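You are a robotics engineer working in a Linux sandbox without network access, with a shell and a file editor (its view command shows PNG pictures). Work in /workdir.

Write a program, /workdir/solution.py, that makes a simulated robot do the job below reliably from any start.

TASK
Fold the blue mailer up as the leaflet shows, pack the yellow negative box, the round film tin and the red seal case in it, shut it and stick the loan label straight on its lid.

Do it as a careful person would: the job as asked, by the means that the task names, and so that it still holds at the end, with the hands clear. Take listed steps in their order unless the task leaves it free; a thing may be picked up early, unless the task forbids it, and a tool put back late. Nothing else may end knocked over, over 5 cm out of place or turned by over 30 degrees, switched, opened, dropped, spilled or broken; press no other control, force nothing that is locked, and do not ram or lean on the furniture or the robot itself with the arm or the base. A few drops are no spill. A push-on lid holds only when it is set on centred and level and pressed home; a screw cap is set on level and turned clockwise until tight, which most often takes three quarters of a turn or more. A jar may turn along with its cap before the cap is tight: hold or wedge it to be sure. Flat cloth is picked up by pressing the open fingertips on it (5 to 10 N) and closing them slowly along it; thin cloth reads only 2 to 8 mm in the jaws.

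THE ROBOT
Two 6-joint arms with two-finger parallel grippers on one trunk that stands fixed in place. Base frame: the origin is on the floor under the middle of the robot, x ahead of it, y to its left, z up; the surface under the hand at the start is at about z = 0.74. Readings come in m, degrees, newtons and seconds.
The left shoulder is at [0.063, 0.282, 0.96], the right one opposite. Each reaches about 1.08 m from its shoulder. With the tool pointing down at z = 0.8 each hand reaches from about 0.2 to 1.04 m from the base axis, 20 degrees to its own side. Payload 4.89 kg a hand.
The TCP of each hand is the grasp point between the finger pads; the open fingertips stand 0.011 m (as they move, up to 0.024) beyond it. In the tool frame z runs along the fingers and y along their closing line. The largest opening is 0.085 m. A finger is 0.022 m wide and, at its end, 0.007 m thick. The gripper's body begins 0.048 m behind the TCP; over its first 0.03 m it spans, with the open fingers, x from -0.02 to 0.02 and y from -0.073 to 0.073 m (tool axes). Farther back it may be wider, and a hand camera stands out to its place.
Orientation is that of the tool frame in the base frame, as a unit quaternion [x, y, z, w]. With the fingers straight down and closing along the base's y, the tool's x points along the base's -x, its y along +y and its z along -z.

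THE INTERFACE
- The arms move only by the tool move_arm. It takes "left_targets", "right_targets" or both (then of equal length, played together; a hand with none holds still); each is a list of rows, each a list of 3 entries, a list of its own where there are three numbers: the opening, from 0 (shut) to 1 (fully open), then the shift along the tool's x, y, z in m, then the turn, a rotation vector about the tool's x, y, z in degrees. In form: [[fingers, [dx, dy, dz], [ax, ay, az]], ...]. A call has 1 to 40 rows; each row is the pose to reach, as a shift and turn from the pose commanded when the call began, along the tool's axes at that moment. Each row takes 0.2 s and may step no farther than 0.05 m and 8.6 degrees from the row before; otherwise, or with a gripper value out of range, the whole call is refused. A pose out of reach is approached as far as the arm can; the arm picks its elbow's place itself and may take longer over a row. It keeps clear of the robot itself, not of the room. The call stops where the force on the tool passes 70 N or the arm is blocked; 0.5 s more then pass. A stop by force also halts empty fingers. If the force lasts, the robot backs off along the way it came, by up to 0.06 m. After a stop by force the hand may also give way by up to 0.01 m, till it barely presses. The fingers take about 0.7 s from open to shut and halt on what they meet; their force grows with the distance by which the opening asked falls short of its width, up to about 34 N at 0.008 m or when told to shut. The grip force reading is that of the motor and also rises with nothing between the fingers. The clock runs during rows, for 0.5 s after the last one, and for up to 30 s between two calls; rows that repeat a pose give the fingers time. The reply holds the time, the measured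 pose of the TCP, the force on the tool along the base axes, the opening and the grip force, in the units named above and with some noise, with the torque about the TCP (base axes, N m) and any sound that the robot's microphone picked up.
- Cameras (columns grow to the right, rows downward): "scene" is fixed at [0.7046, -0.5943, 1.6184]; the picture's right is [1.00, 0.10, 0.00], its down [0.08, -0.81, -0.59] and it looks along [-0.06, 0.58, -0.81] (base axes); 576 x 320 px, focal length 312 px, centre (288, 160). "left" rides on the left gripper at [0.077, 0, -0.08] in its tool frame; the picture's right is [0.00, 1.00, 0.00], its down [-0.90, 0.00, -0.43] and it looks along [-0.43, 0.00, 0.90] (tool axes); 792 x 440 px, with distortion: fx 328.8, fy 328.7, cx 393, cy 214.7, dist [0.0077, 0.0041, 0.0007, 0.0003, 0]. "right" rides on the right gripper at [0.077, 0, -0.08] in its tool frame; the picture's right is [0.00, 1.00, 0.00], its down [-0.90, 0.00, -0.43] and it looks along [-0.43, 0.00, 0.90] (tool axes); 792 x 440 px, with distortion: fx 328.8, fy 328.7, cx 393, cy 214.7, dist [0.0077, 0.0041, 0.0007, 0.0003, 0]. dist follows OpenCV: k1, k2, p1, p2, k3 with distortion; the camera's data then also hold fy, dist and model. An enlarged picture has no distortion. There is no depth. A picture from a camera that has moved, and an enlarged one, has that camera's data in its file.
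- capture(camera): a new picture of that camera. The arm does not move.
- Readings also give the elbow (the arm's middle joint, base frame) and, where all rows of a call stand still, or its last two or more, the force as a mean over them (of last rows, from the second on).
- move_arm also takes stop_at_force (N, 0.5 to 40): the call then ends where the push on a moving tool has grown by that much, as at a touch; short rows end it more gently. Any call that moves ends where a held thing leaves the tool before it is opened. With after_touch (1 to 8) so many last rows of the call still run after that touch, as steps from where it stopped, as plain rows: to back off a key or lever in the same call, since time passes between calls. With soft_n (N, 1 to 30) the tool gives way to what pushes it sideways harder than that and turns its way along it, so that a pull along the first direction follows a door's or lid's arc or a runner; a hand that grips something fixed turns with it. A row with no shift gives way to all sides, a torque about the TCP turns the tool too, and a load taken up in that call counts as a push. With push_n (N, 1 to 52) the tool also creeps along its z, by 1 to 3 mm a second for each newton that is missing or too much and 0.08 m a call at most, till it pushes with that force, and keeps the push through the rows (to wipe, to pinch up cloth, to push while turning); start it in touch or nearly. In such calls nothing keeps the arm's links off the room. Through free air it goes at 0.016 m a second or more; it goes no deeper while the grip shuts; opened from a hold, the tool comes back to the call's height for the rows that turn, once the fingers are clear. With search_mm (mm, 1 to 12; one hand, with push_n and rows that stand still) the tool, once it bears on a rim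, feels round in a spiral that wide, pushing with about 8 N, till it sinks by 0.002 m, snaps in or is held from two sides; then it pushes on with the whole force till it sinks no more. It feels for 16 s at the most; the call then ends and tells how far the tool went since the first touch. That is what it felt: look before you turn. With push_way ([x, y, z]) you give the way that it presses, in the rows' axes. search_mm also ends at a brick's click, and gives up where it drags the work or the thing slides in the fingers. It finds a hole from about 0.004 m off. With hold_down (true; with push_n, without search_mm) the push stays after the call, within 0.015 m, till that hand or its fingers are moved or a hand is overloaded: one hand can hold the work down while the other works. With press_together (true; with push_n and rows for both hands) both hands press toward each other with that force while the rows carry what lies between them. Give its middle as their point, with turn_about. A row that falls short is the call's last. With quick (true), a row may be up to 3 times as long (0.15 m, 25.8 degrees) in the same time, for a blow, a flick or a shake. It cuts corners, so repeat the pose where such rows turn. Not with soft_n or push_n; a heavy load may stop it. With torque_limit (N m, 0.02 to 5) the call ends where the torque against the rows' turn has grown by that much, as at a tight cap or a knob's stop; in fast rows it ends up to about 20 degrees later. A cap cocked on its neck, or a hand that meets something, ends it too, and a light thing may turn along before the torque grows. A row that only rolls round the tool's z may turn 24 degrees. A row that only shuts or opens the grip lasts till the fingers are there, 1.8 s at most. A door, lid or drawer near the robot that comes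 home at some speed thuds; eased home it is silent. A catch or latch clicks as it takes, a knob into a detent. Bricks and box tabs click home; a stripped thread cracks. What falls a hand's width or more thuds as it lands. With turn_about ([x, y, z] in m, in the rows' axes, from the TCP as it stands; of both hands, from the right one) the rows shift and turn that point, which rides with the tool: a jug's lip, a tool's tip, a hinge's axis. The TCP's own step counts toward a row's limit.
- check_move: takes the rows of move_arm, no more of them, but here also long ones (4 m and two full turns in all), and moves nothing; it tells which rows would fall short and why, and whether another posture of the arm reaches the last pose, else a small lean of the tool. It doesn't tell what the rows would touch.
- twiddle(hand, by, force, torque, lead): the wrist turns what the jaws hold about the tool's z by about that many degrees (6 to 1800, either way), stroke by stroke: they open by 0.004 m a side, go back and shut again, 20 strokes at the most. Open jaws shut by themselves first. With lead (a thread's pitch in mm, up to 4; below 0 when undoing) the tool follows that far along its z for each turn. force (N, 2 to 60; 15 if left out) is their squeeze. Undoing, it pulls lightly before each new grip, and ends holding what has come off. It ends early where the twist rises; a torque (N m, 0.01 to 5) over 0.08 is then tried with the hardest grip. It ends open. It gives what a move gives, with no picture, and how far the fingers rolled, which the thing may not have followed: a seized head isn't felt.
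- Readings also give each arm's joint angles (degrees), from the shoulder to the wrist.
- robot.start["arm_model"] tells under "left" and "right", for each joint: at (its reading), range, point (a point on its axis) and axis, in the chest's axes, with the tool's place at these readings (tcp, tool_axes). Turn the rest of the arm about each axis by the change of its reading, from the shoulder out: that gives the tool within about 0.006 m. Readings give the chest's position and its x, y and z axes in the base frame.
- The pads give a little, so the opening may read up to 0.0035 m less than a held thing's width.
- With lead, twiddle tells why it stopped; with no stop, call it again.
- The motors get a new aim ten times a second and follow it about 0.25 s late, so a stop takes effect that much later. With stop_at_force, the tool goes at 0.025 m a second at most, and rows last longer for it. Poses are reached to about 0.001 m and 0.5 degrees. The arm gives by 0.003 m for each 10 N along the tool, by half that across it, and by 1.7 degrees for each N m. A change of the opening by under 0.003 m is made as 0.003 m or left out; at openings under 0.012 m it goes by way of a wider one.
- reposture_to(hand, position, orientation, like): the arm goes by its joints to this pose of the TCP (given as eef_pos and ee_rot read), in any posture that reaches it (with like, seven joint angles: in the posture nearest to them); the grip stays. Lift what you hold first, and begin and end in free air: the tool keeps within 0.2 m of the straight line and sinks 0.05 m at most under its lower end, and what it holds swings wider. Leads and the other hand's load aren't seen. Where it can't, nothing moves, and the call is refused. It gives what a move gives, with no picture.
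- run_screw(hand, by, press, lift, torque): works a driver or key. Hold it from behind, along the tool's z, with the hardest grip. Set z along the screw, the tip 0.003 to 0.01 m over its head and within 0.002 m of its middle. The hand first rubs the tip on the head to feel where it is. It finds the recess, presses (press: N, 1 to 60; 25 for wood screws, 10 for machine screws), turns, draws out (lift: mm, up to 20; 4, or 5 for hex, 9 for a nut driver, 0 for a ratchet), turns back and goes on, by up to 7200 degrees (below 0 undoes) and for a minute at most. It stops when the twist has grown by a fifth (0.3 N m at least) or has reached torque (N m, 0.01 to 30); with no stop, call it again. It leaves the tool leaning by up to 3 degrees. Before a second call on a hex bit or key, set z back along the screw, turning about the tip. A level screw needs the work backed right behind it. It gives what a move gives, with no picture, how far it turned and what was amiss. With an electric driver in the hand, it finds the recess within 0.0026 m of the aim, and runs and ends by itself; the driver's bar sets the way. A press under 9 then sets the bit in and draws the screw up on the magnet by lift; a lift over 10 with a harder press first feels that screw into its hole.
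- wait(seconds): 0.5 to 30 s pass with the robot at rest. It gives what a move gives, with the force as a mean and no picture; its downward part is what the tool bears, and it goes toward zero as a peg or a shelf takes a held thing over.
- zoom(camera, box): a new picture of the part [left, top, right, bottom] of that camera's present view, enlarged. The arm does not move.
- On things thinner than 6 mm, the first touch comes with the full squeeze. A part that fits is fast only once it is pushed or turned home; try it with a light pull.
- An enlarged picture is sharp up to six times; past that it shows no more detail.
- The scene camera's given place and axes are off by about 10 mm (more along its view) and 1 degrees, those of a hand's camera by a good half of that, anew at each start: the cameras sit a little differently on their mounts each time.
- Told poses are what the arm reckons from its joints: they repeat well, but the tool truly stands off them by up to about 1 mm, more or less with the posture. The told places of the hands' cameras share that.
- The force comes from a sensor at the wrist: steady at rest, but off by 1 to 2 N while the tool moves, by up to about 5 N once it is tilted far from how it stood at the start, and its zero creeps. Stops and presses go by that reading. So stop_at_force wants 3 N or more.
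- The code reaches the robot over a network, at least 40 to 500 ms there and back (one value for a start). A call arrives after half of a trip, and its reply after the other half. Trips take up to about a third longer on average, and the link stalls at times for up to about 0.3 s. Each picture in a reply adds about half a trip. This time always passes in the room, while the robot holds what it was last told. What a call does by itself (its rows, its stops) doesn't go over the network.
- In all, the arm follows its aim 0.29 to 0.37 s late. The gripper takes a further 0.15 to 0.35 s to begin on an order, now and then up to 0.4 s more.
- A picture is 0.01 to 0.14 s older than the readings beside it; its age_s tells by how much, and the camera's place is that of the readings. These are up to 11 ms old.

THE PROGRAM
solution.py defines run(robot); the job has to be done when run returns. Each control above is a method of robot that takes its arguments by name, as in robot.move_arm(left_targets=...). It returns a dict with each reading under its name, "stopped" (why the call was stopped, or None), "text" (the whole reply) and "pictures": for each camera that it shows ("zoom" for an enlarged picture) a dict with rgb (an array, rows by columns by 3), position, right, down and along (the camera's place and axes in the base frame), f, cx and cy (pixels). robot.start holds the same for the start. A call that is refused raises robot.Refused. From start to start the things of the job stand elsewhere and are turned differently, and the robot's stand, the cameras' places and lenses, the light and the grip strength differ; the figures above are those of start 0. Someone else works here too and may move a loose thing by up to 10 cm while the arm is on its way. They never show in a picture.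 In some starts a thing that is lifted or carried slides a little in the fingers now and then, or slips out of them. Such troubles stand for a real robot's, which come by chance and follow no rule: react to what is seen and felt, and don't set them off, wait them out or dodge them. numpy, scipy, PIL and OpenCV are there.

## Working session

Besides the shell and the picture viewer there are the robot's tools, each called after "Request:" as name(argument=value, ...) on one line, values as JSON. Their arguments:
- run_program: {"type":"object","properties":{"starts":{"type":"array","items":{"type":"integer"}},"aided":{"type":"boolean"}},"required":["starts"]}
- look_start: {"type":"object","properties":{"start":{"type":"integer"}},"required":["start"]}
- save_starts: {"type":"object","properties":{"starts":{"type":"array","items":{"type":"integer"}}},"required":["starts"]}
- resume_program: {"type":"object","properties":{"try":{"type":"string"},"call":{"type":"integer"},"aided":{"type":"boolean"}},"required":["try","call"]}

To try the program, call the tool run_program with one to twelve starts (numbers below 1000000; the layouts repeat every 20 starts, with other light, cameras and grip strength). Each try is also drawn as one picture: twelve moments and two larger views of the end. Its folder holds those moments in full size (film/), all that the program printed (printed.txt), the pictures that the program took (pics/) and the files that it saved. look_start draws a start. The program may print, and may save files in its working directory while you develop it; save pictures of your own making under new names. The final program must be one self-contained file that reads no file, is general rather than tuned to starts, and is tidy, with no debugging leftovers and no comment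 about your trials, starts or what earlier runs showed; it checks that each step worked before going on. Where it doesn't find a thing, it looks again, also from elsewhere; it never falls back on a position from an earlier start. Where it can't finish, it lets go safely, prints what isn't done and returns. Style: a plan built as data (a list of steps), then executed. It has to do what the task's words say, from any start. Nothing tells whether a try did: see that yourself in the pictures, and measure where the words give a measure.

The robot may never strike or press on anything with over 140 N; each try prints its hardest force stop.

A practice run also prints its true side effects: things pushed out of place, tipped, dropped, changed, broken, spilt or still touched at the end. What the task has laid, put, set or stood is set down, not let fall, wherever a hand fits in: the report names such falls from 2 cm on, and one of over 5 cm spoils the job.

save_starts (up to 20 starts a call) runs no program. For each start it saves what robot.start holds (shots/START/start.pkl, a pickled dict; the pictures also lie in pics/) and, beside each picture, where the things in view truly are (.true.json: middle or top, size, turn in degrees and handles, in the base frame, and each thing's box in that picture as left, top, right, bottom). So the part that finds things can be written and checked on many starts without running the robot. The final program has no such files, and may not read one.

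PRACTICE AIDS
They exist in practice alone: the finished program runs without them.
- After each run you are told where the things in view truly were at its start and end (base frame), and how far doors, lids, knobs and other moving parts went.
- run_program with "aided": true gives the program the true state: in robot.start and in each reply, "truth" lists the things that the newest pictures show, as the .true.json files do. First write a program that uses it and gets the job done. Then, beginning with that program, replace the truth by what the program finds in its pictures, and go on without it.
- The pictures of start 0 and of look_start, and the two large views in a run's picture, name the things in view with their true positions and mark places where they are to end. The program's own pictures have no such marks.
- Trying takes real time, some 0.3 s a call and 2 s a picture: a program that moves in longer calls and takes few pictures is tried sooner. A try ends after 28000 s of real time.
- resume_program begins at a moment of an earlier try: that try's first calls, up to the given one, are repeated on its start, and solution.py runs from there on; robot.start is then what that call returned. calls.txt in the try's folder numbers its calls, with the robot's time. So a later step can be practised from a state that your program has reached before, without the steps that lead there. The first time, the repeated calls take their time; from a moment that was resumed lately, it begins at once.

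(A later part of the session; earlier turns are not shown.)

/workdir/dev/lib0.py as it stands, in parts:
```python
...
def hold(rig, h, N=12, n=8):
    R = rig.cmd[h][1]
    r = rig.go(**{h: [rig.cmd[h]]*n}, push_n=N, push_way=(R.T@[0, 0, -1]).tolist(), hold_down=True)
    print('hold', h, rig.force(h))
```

View /workdir/view/a.png

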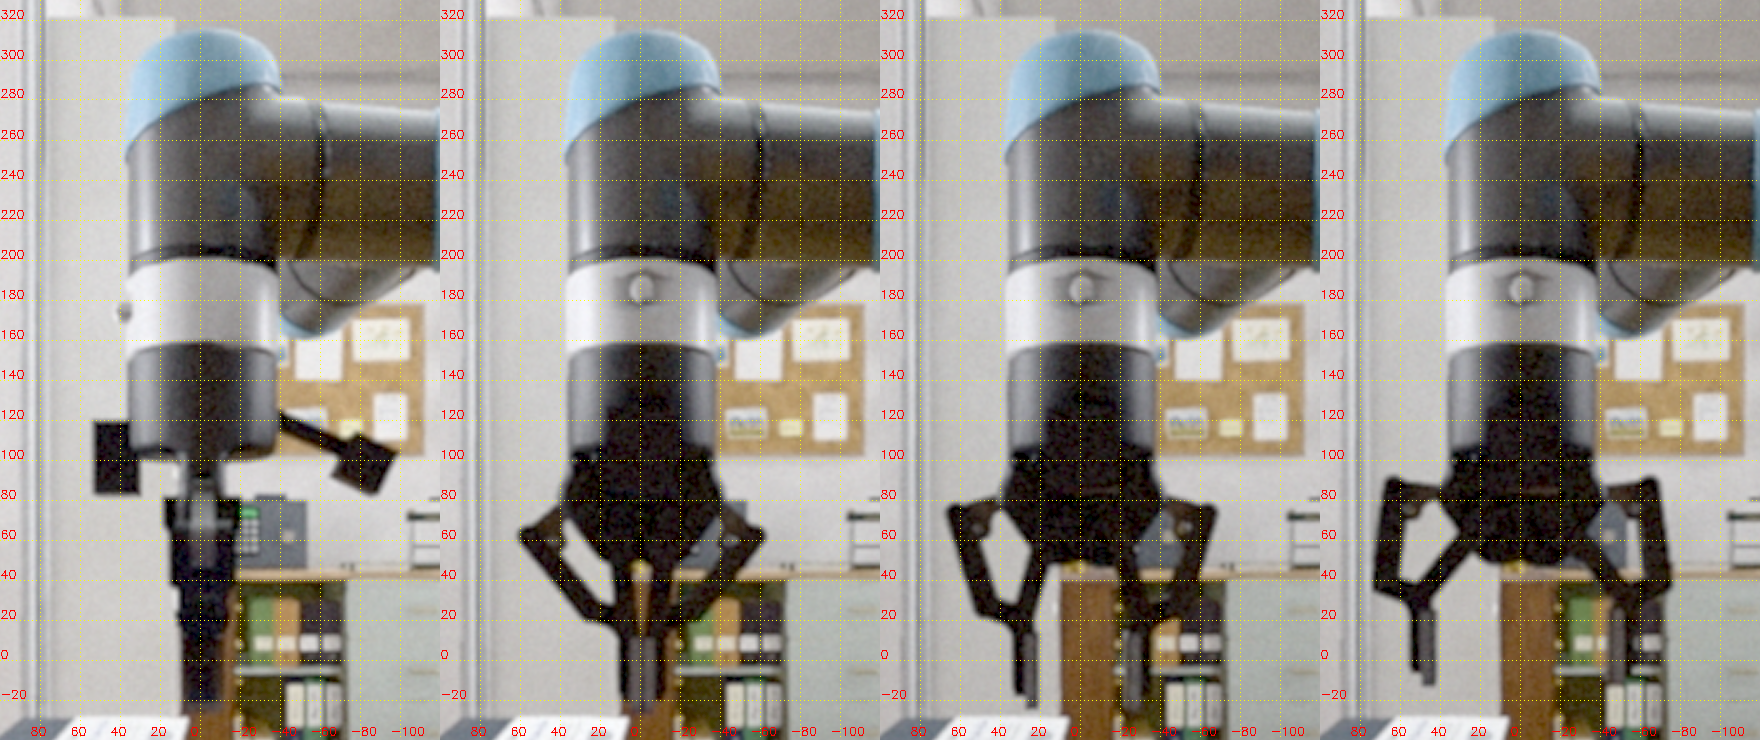

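```bash
cd /workdir
cat > dev/model.py <<'E'
import math, pickle, numpy as np, cv2
from scipy.spatial.transform import Rotation as Rot
from scipy.spatial import cKDTree
DOWN = np.array([[-1., 0, 0], [0, 1, 0], [0, 0, -1]])
def Rz(d): return Rot.from_euler('z', d, degrees=True).as_matrix()
def Ry(d): return Rot.from_euler('y', d, degrees=True).as_matrix()
def Rx(d): return Rot.from_euler('x', d, degrees=True).as_matrix()
def tiplen(g): return float(np.interp(g, [0, .25, .5, .75, 1], [23.6, 23.6, 22, 17.6, 10.6]))
def sym(p): return p+[(x, -y) for x, y in p[::-1]]
PAN = {'base': (None, None, None, sym([(-61.5, 108.3), (61.5, 108.3)])),
 'front': ('base', (-61.5, 0), (-1, 0), sym([(-124.3, 105), (-61.5, 105)])),
 'back': ('base', (61.5, 0), (1, 0), sym([(61.5, 105), (124.5, 105)])),
 'lid': ('back', (124.5, 0), (1, 0), sym([(124.5, 98), (244, 98)])),
 'flap': ('lid', (244, 0), (1, 0), sym([(244, 92), (282, 92), (295, 86), (300, 73)]))}
for n, s in (('L', 1), ('R', -1)):
    m = lambda p: [(x, s*y) for x, y in p]
    PAN[n+'fear'] = ('front', (0, s*104.7), (0, s), m([(-64, 104.7), (-64, 160), (-67, 162.7), (-107, 162.7), (-119.5, 138), (-122, 104.7)]))
    PAN[n+'bear'] = ('back', (0, s*104.7), (0, s), m([(64, 104.7), (64, 160), (67, 162.7), (107, 162.7), (119.5, 138), (122, 104.7)]))
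    PAN[n+'outer'] = ('base', (0, s*108.3), (0, s), m([(-62.5, 108.3), (-62.5, 171.4), (62.5, 171.4), (62.5, 108.3)]))
    PAN[n+'top'] = (n+'outer', (0, s*171.4), (0, s), m([(-58, 171.4), (-58, 178), (58, 178), (58, 171.4)]))
    PAN[n+'inner'] = (n+'top', (0, s*178), (0, s), m([(-58, 178), (-55.5, 240), (55.5, 240), (58, 178)]))
    PAN[n+'wing'] = ('lid', (0, s*97.3), (0, s), m([(127, 97.3), (129, 108), (140, 123), (157, 138), (178, 151), (218, 151), (237, 97.3)]))
def frames(A):
    F = {}
    for n, (par, o, d, poly) in PAN.items():
        if par is None: F[n] = (np.eye(3), np.zeros(3)); continue
        o = np.array([*o, 1.5]); R = Rot.from_rotvec(np.cross([*d, 0], [0, 0, 1])*math.radians(A.get(n, 0))).as_matrix()
        Rp, tp = F[par]; F[n] = (Rp@R, Rp@(o-R@o)+tp)
    return F
def polys(A):
    F = frames(A); return {n: np.array([(x, y, 1.5) for x, y in PAN[n][3]])@F[n][0].T+F[n][1] for n in PAN}
def polydist(P, poly):
    poly = np.array(poly, float); a = poly; b = np.roll(poly, -1, 0); e = b-a
    w = P[:, None, :2]-a; t = np.clip((w*e).sum(-1)/np.maximum((e*e).sum(-1), 1e-9), 0, 1)
    d = np.linalg.norm(w-t[..., None]*e, axis=-1).min(1)
    cr = e[:, 0]*w[..., 1]-e[:, 1]*w[..., 0]
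    inside = (cr >= 0).all(1) | (cr <= 0).all(1)
    return np.hypot(np.where(inside, 0, d), P[:, 2]-1.5)-1.5
def boxdist(P, A):
    F = frames(A); return {n: polydist((P-F[n][1])@F[n][0], PAN[n][3]) for n in PAN}
def prism(poly, hx, step=3):
    pts = []
    for a, b in zip(poly, poly[1:]+poly[:1]):
        n = max(1, int(math.dist(a, b)/step))
        for k in range(n):
            y, z = np.array(a)+(np.array(b)-a)*k/n
            pts += [(x, y, z) for x in np.linspace(-hx, hx, max(2, int(2*hx/step)+1))]
    return np.array(pts)
_H = {}
def handpts(g):
    """tool frame, mm; returns points and a flag for the pads"""
    g = round(g, 2)
    if g in _H: return _H[g]
    w = 42.5*g; L = tiplen(g); ky = np.interp(g, [0, .5, 1], [62, 67, 70]); kz = -np.interp(g, [0, .5, 1], [62, 76, 90])
    P, pad = [], []
    for s in (1, -1):
        p = prism([(s*w, L), (s*(w+4.5), L), (s*(w+10), L-6), (s*(w+10), L-37), (s*w, L-37)], 11, 2.5); P.append(p); pad += [True]*len(p)
        p = prism([(s*(w+10), L-37), (s*(w+31), L-45), (s*ky, kz), (s*36, -85), (s*8, -48), (s*(w+3), L-40)], 16, 4); P.append(p); pad += [False]*len(p)
    q = [prism([(-20, -48), (20, -48), (40, -75), (38, -100), (-38, -100), (-40, -75)], 20, 6)]
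    q.append(np.array([(38*math.cos(a), 38*math.sin(a), -z) for a in np.linspace(0, 6.283, 24) for z in range(100, 316, 10)]))
    q.append(prism([(-22, -83), (22, -83), (22, -120), (-22, -120)], 12, 6)+[-42, 0, 0])
    q.append(prism([(-22, -82), (22, -82), (22, -115), (-22, -115)], 17, 6)+[82, 0, 0])
    q.append(prism([(-15, -105), (15, -105), (15, -125), (-15, -125)], 14, 6)+[52, 0, 0])
    for p in q: P.append(p); pad += [False]*len(p)
    _H[g] = np.vstack(P), np.array(pad); return _H[g]
def place(tip, R, g=0, off=(0, 0)):
    return np.array(tip, float)-R@[off[0], off[1], tiplen(g)], R, g
def hand(pose):
    p, R, g = pose; P, pad = handpts(g); return P@R.T+p, pad
ARM = pickle.load(open('/workdir/shots/0/start.pkl', 'rb'))['arm_model']
J = [0, 1, 3, 4, 5, 6]
def fk(h, q):
    m = ARM[h]; R = np.eye(3); t = np.array([0, 0, .96]); pts = []; ax = []
    for j, a in zip(J, q):
        o = np.array(m['point'][j]); w = np.array(m['axis'][j]); w = w/np.linalg.norm(w)
        pts.append(R@o+t); ax.append(R@w)
        Rj = Rot.from_rotvec(w*math.radians(a-m['at'][j])).as_matrix(); t = R@(o-Rj@o)+t; R = R@Rj
    return R@m['tcp']+t, R@np.array(m['tool_axes']).T, np.array(pts), np.array(ax)
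def ik(h, p, R, q=None):
    q = np.array([ARM[h]['at'][j] for j in J] if q is None else q, float)
    for it in range(150):
        p0, R0, pts, ax = fk(h, q); e = np.r_[p-p0, 0.3*Rot.from_matrix(R@R0.T).as_rotvec()]
        if np.linalg.norm(e) < 1e-4: break
        Jm = np.vstack([np.cross(ax, p0-pts).T, 0.3*ax.T]); d = np.degrees(np.linalg.solve(Jm.T@Jm+1e-4*np.eye(6), Jm.T@e))
        q += d*min(1, 8/abs(d).max()); q[2] = max(q[2], 2)
    return q, np.linalg.norm(e)
def links(h, q):
    p, R, pts, ax = fk(h, q); n = ax[1]*np.sign(ax[1]@(pts[2]-pts[1]))
    w1 = pts[3]; w2 = pts[4]; w3 = p-R[:, 2]*.242; el = pts[2]
    return [(pts[1], el-n*.133, .058), (el-n*.16, el+n*.06, .06), (el, w1, .045), (w1+n*.045, w2-n*.02, .042), (w2-(w3-w2)*.65, w3, .042)]
def linkpts(h, q):
    return np.array([(*(a+(b-a)*t), r) for a, b, r in links(h, q) for t in np.linspace(0, 1, 14)])
def report(tag, A, c=(0.6, 0, 0), q0={}, **H):
    """clearances (mm): hand to panels (pads apart), table, other hand; joint angles"""
    out = [tag]; W = {}; Q = {}; Rw = Rz(c[2]); o = np.array([c[0], c[1], .74])
    for h, pose in H.items():
        P, pad = hand(pose); D = boxdist(P, A)
        body = sorted((d[~pad].min(), n) for n, d in D.items())[:2]; pads = sorted((d[pad].min(), n) for n, d in D.items())[:2]
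        q, e = ik(h, o+Rw@pose[0]/1000, Rw@pose[1], q0.get(h)); Q[h] = q; L = linkpts(h, q); L = np.c_[(L[:, :3]-o)@Rw*1000, L[:, 3]*1000]
        W[h] = np.vstack([np.c_[P, 0*P[:, 0]], L]); la = min((d-L[:, 3]).min() for d in boxdist(L[:, :3], A).values())
        f = lambda v: ' '.join('%s %.0f' % (n, d) for d, n in v)
        out.append('%s: pad[%s] body[%s] z %.0f arm %.0f q %s%s' % (h[0], f(pads), f(body), P[~pad, 2].min(), la, q.round().astype(int).tolist(), ' UNREACH %.3f' % e if e > 1e-3 else ''))
    if len(W) == 2:
        a, b = W['left'], W['right']; hb = b[:, 3] == 0
        d1 = (cKDTree(b[hb, :3]).query(a[:, :3])[0]-a[:, 3]).min()
        d2 = (np.linalg.norm(a[:, None, :3]-b[None, ~hb, :3], axis=-1)-a[:, None, 3]-b[None, ~hb, 3]).min()
        out.append('gap %.0f' % min(d1, d2))
    print(' | '.join(out)); return Q
def draw(A, H, S=1.3):
    ims = []
    for U, V, u0, v0 in (((1, 0, 0), (0, 0, -1), 170, 330), ((0, -1, 0), (0, 0, -1), 250, 330), ((0, -1, 0), (-1, 0, 0), 250, 200)):
        im = np.full((int(340*S), int(500*S) if u0 == 250 else int(420*S), 3), 255, np.uint8); pr = lambda P: np.int32(np.c_[P@U+u0, P@V+v0]*S)
        for pose, col in zip(H, ((0, 0, 220), (0, 150, 0))):
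            for u, v in pr(hand(pose)[0]): cv2.circle(im, (int(u), int(v)), 0, col)
        for P in polys(A).values(): cv2.polylines(im, [pr(P)], True, (255, 60, 0), 1)
        ims.append(im)
    return np.hstack(ims)
def lean(toward, by, cam):
    """tool leaning its top by `by` deg toward azimuth `toward`; camera at azimuth `cam` before leaning"""
    return Rz(toward)@Ry(by)@Rz(-toward)@Rz(cam-180)@DOWN
E
python3 - <<'E'
import sys; sys.path.insert(0,'dev')
from model import *
p,R,_,_=fk('right',[25.9,61.1,138.5,258.8,112.1,13.3]); print(p,Rot.from_matrix(R).as_quat())
# reach for lifting the flap edge
for x0 in (0.53,0.57,0.6,0.63):
  for Y in (0,-60):
    report('flap x0 %.2f Y %d'%(x0,Y),{},c=(x0,0,0),right=place((300,Y,0),lean(0,0,180),0,(11,0)))
# holder for the back wall overbend
for A in ({'back':110},{'back':135},{'back':155}):
  for tip,tw,by,cam in (((-45,90,3),135,45,135+90),((-45,90,3),135,55,135+180),((-45,95,3),110,45,200),((-45,130,3),90,35,180),((-45,130,3),120,35,210),((-20,30,3),135,40,225)):
    report(str((A,tip,tw,by,cam)),A,left=place(tip,lean(tw,by,cam)))
E
```

```text
[ 0.47707482 -0.16980301  0.76720916] [4.68617424e-04 8.58611963e-01 5.55084888e-03 5.12595812e-01]
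flap x0 0.53 Y 0 | r: pad[flap -1 lid 55] body[flap 34 lid 61] z 37 arm 221 q [20, 70, 36, 105, 90, 20]
flap x0 0.53 Y -60 | r: pad[flap -1 lid 55] body[flap 34 lid 61] z 37 arm 221 q [16, 64, 46, 111, 90, 16]
flap x0 0.57 Y 0 | r: pad[flap -1 lid 55] body[flap 34 lid 61] z 37 arm 219 q [19, 82, 10, 92, 90, 19]
flap x0 0.57 Y -60 | r: pad[flap -1 lid 55] body[flap 34 lid 61] z 37 arm 221 q [15, 72, 31, 103, 90, 15]
flap x0 0.60 Y 0 | r: pad[flap -1 lid 55] body[flap 34 lid 61] z 37 arm 67 q [18, 94, 2, 77, 90, 18] UNREACH 0.204
flap x0 0.60 Y -60 | r: pad[flap -1 lid 55] body[flap 34 lid 61] z 37 arm 212 q [15, 83, 7, 90, 90, 15]
flap x0 0.63 Y 0 | r: pad[flap -1 lid 55] body[flap 34 lid 61] z 37 arm -26 q [17, 99, 2, 67, 90, 18] UNREACH 0.348
flap x0 0.63 Y -60 | r: pad[flap -1 lid 55] body[flap 34 lid 61] z 37 arm 57 q [14, 95, 2, 76, 90, 14] UNREACH 0.220
({'back': 110}, (-45, 90, 3), 135, 45, 225) | l: pad[base -1 front -1] body[Lfear 10 Louter 13] z 13 arm 159 q [10, 45, 133, 218, 66, 63]
({'back': 110}, (-45, 90, 3), 135, 55, 315) | l: pad[base -1 Louter -1] body[Lfear 8 Louter 9] z 11 arm 147 q [7, 54, 133, 236, 60, 156]
({'back': 110}, (-45, 95, 3), 110, 45, 200) | l: pad[Louter -1 base -1] body[Louter 10 Lfear 10] z 13 arm 130 q [2, 41, 130, 191, 49, 30]
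({'back': 110}, (-45, 130, 3), 90, 35, 180) | l: pad[Louter -1 Lfear 7] body[Linner 19 Ltop 19] z 22 arm 115 q [0, 33, 122, 156, 55, 1]
({'back': 110}, (-45, 130, 3), 120, 35, 210) | l: pad[Louter -1 Lfear 2] body[Linner 19 Ltop 19] z 22 arm 141 q [3, 35, 132, 188, 61, 39]
({'back': 110}, (-20, 30, 3), 135, 40, 225) | l: pad[base -1 front 20] body[base 15 front 15] z 18 arm 96 q [18, 43, 123, 203, 73, 69]
({'back': 135}, (-45, 90, 3), 135, 45, 225) | l: pad[base -1 front -1] body[Lwing -1 lid 8] z 13 arm 114 q [10, 45, 133, 218, 66, 63]
({'back': 135}, (-45, 90, 3), 135, 55, 315) | l: pad[base -1 Louter -1] body[flap 2 Lfear 8] z 11 arm 138 q [7, 54, 133, 236, 60, 156]
({'back': 135}, (-45, 95, 3), 110, 45, 200) | l: pad[Louter -1 base -1] body[Lwing -1 Louter 10] z 13 arm 112 q [2, 41, 130, 191, 49, 30]
({'back': 135}, (-45, 130, 3), 90, 35, 180) | l: pad[Louter -1 Lfear 7] body[Lwing -1 Linner 19] z 22 arm 127 q [0, 33, 122, 156, 55, 1]
({'back': 135}, (-45, 130, 3), 120, 35, 210) | l: pad[Louter -1 Lfear 2] body[Lwing -1 Linner 19] z 22 arm 128 q [3, 35, 132, 188, 61, 39]
({'back': 135}, (-20, 30, 3), 135, 40, 225) | l: pad[base -1 front 20] body[lid -1 Lwing -1] z 18 arm 41 q [18, 43, 123, 203, 73, 69]
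({'back': 155}, (-45, 90, 3), 135, 45, 225) | l: pad[base -1 front -1] body[Lwing -1 flap -1] z 13 arm 122 q [10, 45, 133, 218, 66, 63]
({'back': 155}, (-45, 90, 3), 135, 55, 315) | l: pad[base -1 Louter -1] body[Lwing -1 Lfear 8] z 11 arm 131 q [7, 54, 133, 236, 60, 156]
({'back': 155}, (-45, 95, 3), 110, 45, 200) | l: pad[Louter -1 base -1] body[Lwing -1 lid 0] z 13 arm 131 q [2, 41, 130, 191, 49, 30]
({'back': 155}, (-45, 130, 3), 90, 35, 180) | l: pad[Louter -1 Lwing 5] body[Lwing -1 Linner 19] z 22 arm 157 q [0, 33, 122, 156, 55, 1]
({'back': 155}, (-45, 130, 3), 120, 35, 210) | l: pad[Louter -1 Lfear 2] body[Lwing -1 Linner 19] z 22 arm 150 q [3, 35, 132, 188, 61, 39]
({'back': 155}, (-20, 30, 3), 135, 40, 225) | l: pad[base -1 lid 2] body[lid -1 flap -1] z 18 arm 68 q [18, 43, 123, 203, 73, 69]
```

```bash
cd /workdir; ls; wc -l dev/*; cat dev/lib0.py
```

```text
dev
pics
runs
shots
solution.py
start0
view
   94 dev/lib0.py
  120 dev/model.py
   17 dev/mont.py
   16 dev/rect.py
  247 total
import json, math, pickle
import numpy as np
import cv2
from scipy.spatial.transform import Rotation as Rot

DOWN = np.array([[-1., 0, 0], [0, 1, 0], [0, 0, -1]])
def Rz(d): return Rot.from_euler('z', d, degrees=True).as_matrix()
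def Ry(d): return Rot.from_euler('y', d, degrees=True).as_matrix()
def Rx(d): return Rot.from_euler('x', d, degrees=True).as_matrix()
HANDS = ('left', 'right')
np.set_printoptions(precision=1, suppress=True, linewidth=200)

class Rig:
    def __init__(s, robot):
        s.robot = robot; s.last = robot.start; s.cmd = {}
        for h in HANDS:
            s.cmd[h] = s.meas(h) + (min(1.0, robot.start[h+'_width']/0.085),)
    def meas(s, h):
        return np.array(s.last[h+'_eef_pos']), Rot.from_quat(s.last[h+'_ee_rot']).as_matrix()
    def force(s, h): return np.array(s.last[h+'_wrist_force'])
    def sync(s, h): s.cmd[h] = s.meas(h) + (s.cmd[h][2],)
    def rows(s, paths, step, ang):
        n = max(len(v) for v in paths.values())
        prev = {h: s.cmd[h] for h in paths}; out = {h: [] for h in paths}
        for i in range(n):
            tg = {h: v[min(i, len(v)-1)] for h, v in paths.items()}
            m = 1
            for h, (p, R, g) in tg.items():
                p0, R0, _ = prev[h]
                m = max(m, math.ceil(np.linalg.norm(np.array(p)-p0)/step-1e-6), math.ceil(np.degrees(Rot.from_matrix(R0.T@R).magnitude())/ang-1e-6))
            for h, (p, R, g) in tg.items():
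                p0, R0, g0 = prev[h]; rv = Rot.from_matrix(R0.T@R).as_rotvec()
                for k in range(1, m+1):
                    out[h].append((p0+(np.array(p)-p0)*k/m, R0@Rot.from_rotvec(rv*k/m).as_matrix(), g))
                prev[h] = (np.array(p, float), R, g)
        return out
    def rel(s, h, rows):
        p0, R0, _ = s.cmd[h]
        return [[float(g), (R0.T@(p-p0)).tolist(), Rot.from_matrix(R0.T@R).as_rotvec(degrees=True).tolist()] for p, R, g in rows]
    def check(s, **kw):
        return s.robot.check_move(**{h+'_targets': s.rel(h, v if isinstance(v, list) else [v]) for h, v in kw.items()})
    def go(s, step=0.04, ang=7.5, settle=0, **kw):
        paths = {h: kw.pop(h) for h in HANDS if h in kw}
        paths = {h: (v if isinstance(v, list) else [v]) for h, v in paths.items()}
        rows = s.rows(paths, step, ang)
        for h in rows: rows[h] += [rows[h][-1]]*settle
        while len(next(iter(rows.values()))):
            n = 0
            for n in range(1, min(40, len(next(iter(rows.values()))))+1):
                if any(Rot.from_matrix(s.cmd[h][1].T@v[n-1][1]).magnitude() > 2.8 for h, v in rows.items()): break
            r = s.robot.move_arm(**{h+'_targets': s.rel(h, v[:n]) for h, v in rows.items()}, **kw); s.last = r
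            bad = r['stopped'] or 'out of reach' in r['text']
            for h, v in rows.items():
                s.cmd[h] = v[n-1]
                if bad or 'push_n' in kw: s.sync(h)
            if bad:
                if 'stop_at_force' not in kw or 'out of reach' in r['text']:
                    print('!!', r['stopped'], [l for l in r['text'].split('\n') if 'reach' in l])
                break
            rows = {h: v[n:] for h, v in rows.items()}
        return r
    def show(s, tag, h):
        print(tag, h, 'cmd', s.cmd[h][0], 'meas', s.meas(h)[0], 'F', s.force(h), 'w', s.last[h+'_width'], 't', s.last['clock'])

def truth(r): return {t['name']: t for t in r.get('truth', [])}
def angles(r): return {n.replace('blue mailer ', '').replace('right ','R').replace('left ','L'): t['now'] for n, t in sorted(truth(r).items()) if 'now' in t}

def tiplen(g): return float(np.interp(g, [0, .25, .5, .75, 1], [.0236, .0236, .022, .0176, .0106]))
class Box:
    def __init__(s, r):
        T = truth(r); m = T['blue mailer']
        s.set(m['centre'][:2], m['yaw']+90)
    def set(s, c, yaw):
        s.c = np.array([c[0], c[1], 0.74]); s.yaw = yaw; s.R = Rz(yaw)
    def pose(s, tip, R=DOWN, g=0, off=(0, 0)):
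        """pose with the point of the fingertips' end (offset in tool x, y) at tip (box frame, mm)"""
        Rw = s.R@R
        return (s.c+s.R@np.array(tip)/1000-Rw@np.array([off[0]/1000, off[1]/1000, tiplen(g)]), Rw, g)
    def tip(s, pose, off=(0, 0)):
        p, R = pose[:2]; g = pose[2] if len(pose) > 2 else 0
        return s.R.T@(p+R@np.array([off[0]/1000, off[1]/1000, tiplen(g)])-s.c)*1000
def state(robot, tag, cam='scene'):
    r = robot.capture(camera=cam); T = truth(r); m = T.get('blue mailer', {})
    print(tag, m.get('centre'), m.get('yaw'), m.get('tilt'), {k: v for k, v in angles(r).items() if abs(v) > 0.9})
    return r
def zoomat(robot, P, size=0.25):
    pic = robot.start['pictures']['scene']
    d = np.array(P)-pic['position']; z = d@pic['along']
    u = pic['cx']+pic['f']*(d@pic['right'])/z; v = pic['cy']+pic['f']*(d@pic['down'])/z; w = pic['f']*size/z
    return robot.zoom(camera='scene', box=[max(0, int(u-w)), max(0, int(v-w*.555)), min(576, int(u+w)), min(320, int(v+w*.555))])
def hold(rig, h, N=12, n=8):
    R = rig.cmd[h][1]
    r = rig.go(**{h: [rig.cmd[h]]*n}, push_n=N, push_way=(R.T@[0, 0, -1]).tolist(), hold_down=True)
    print('hold', h, rig.force(h))
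```

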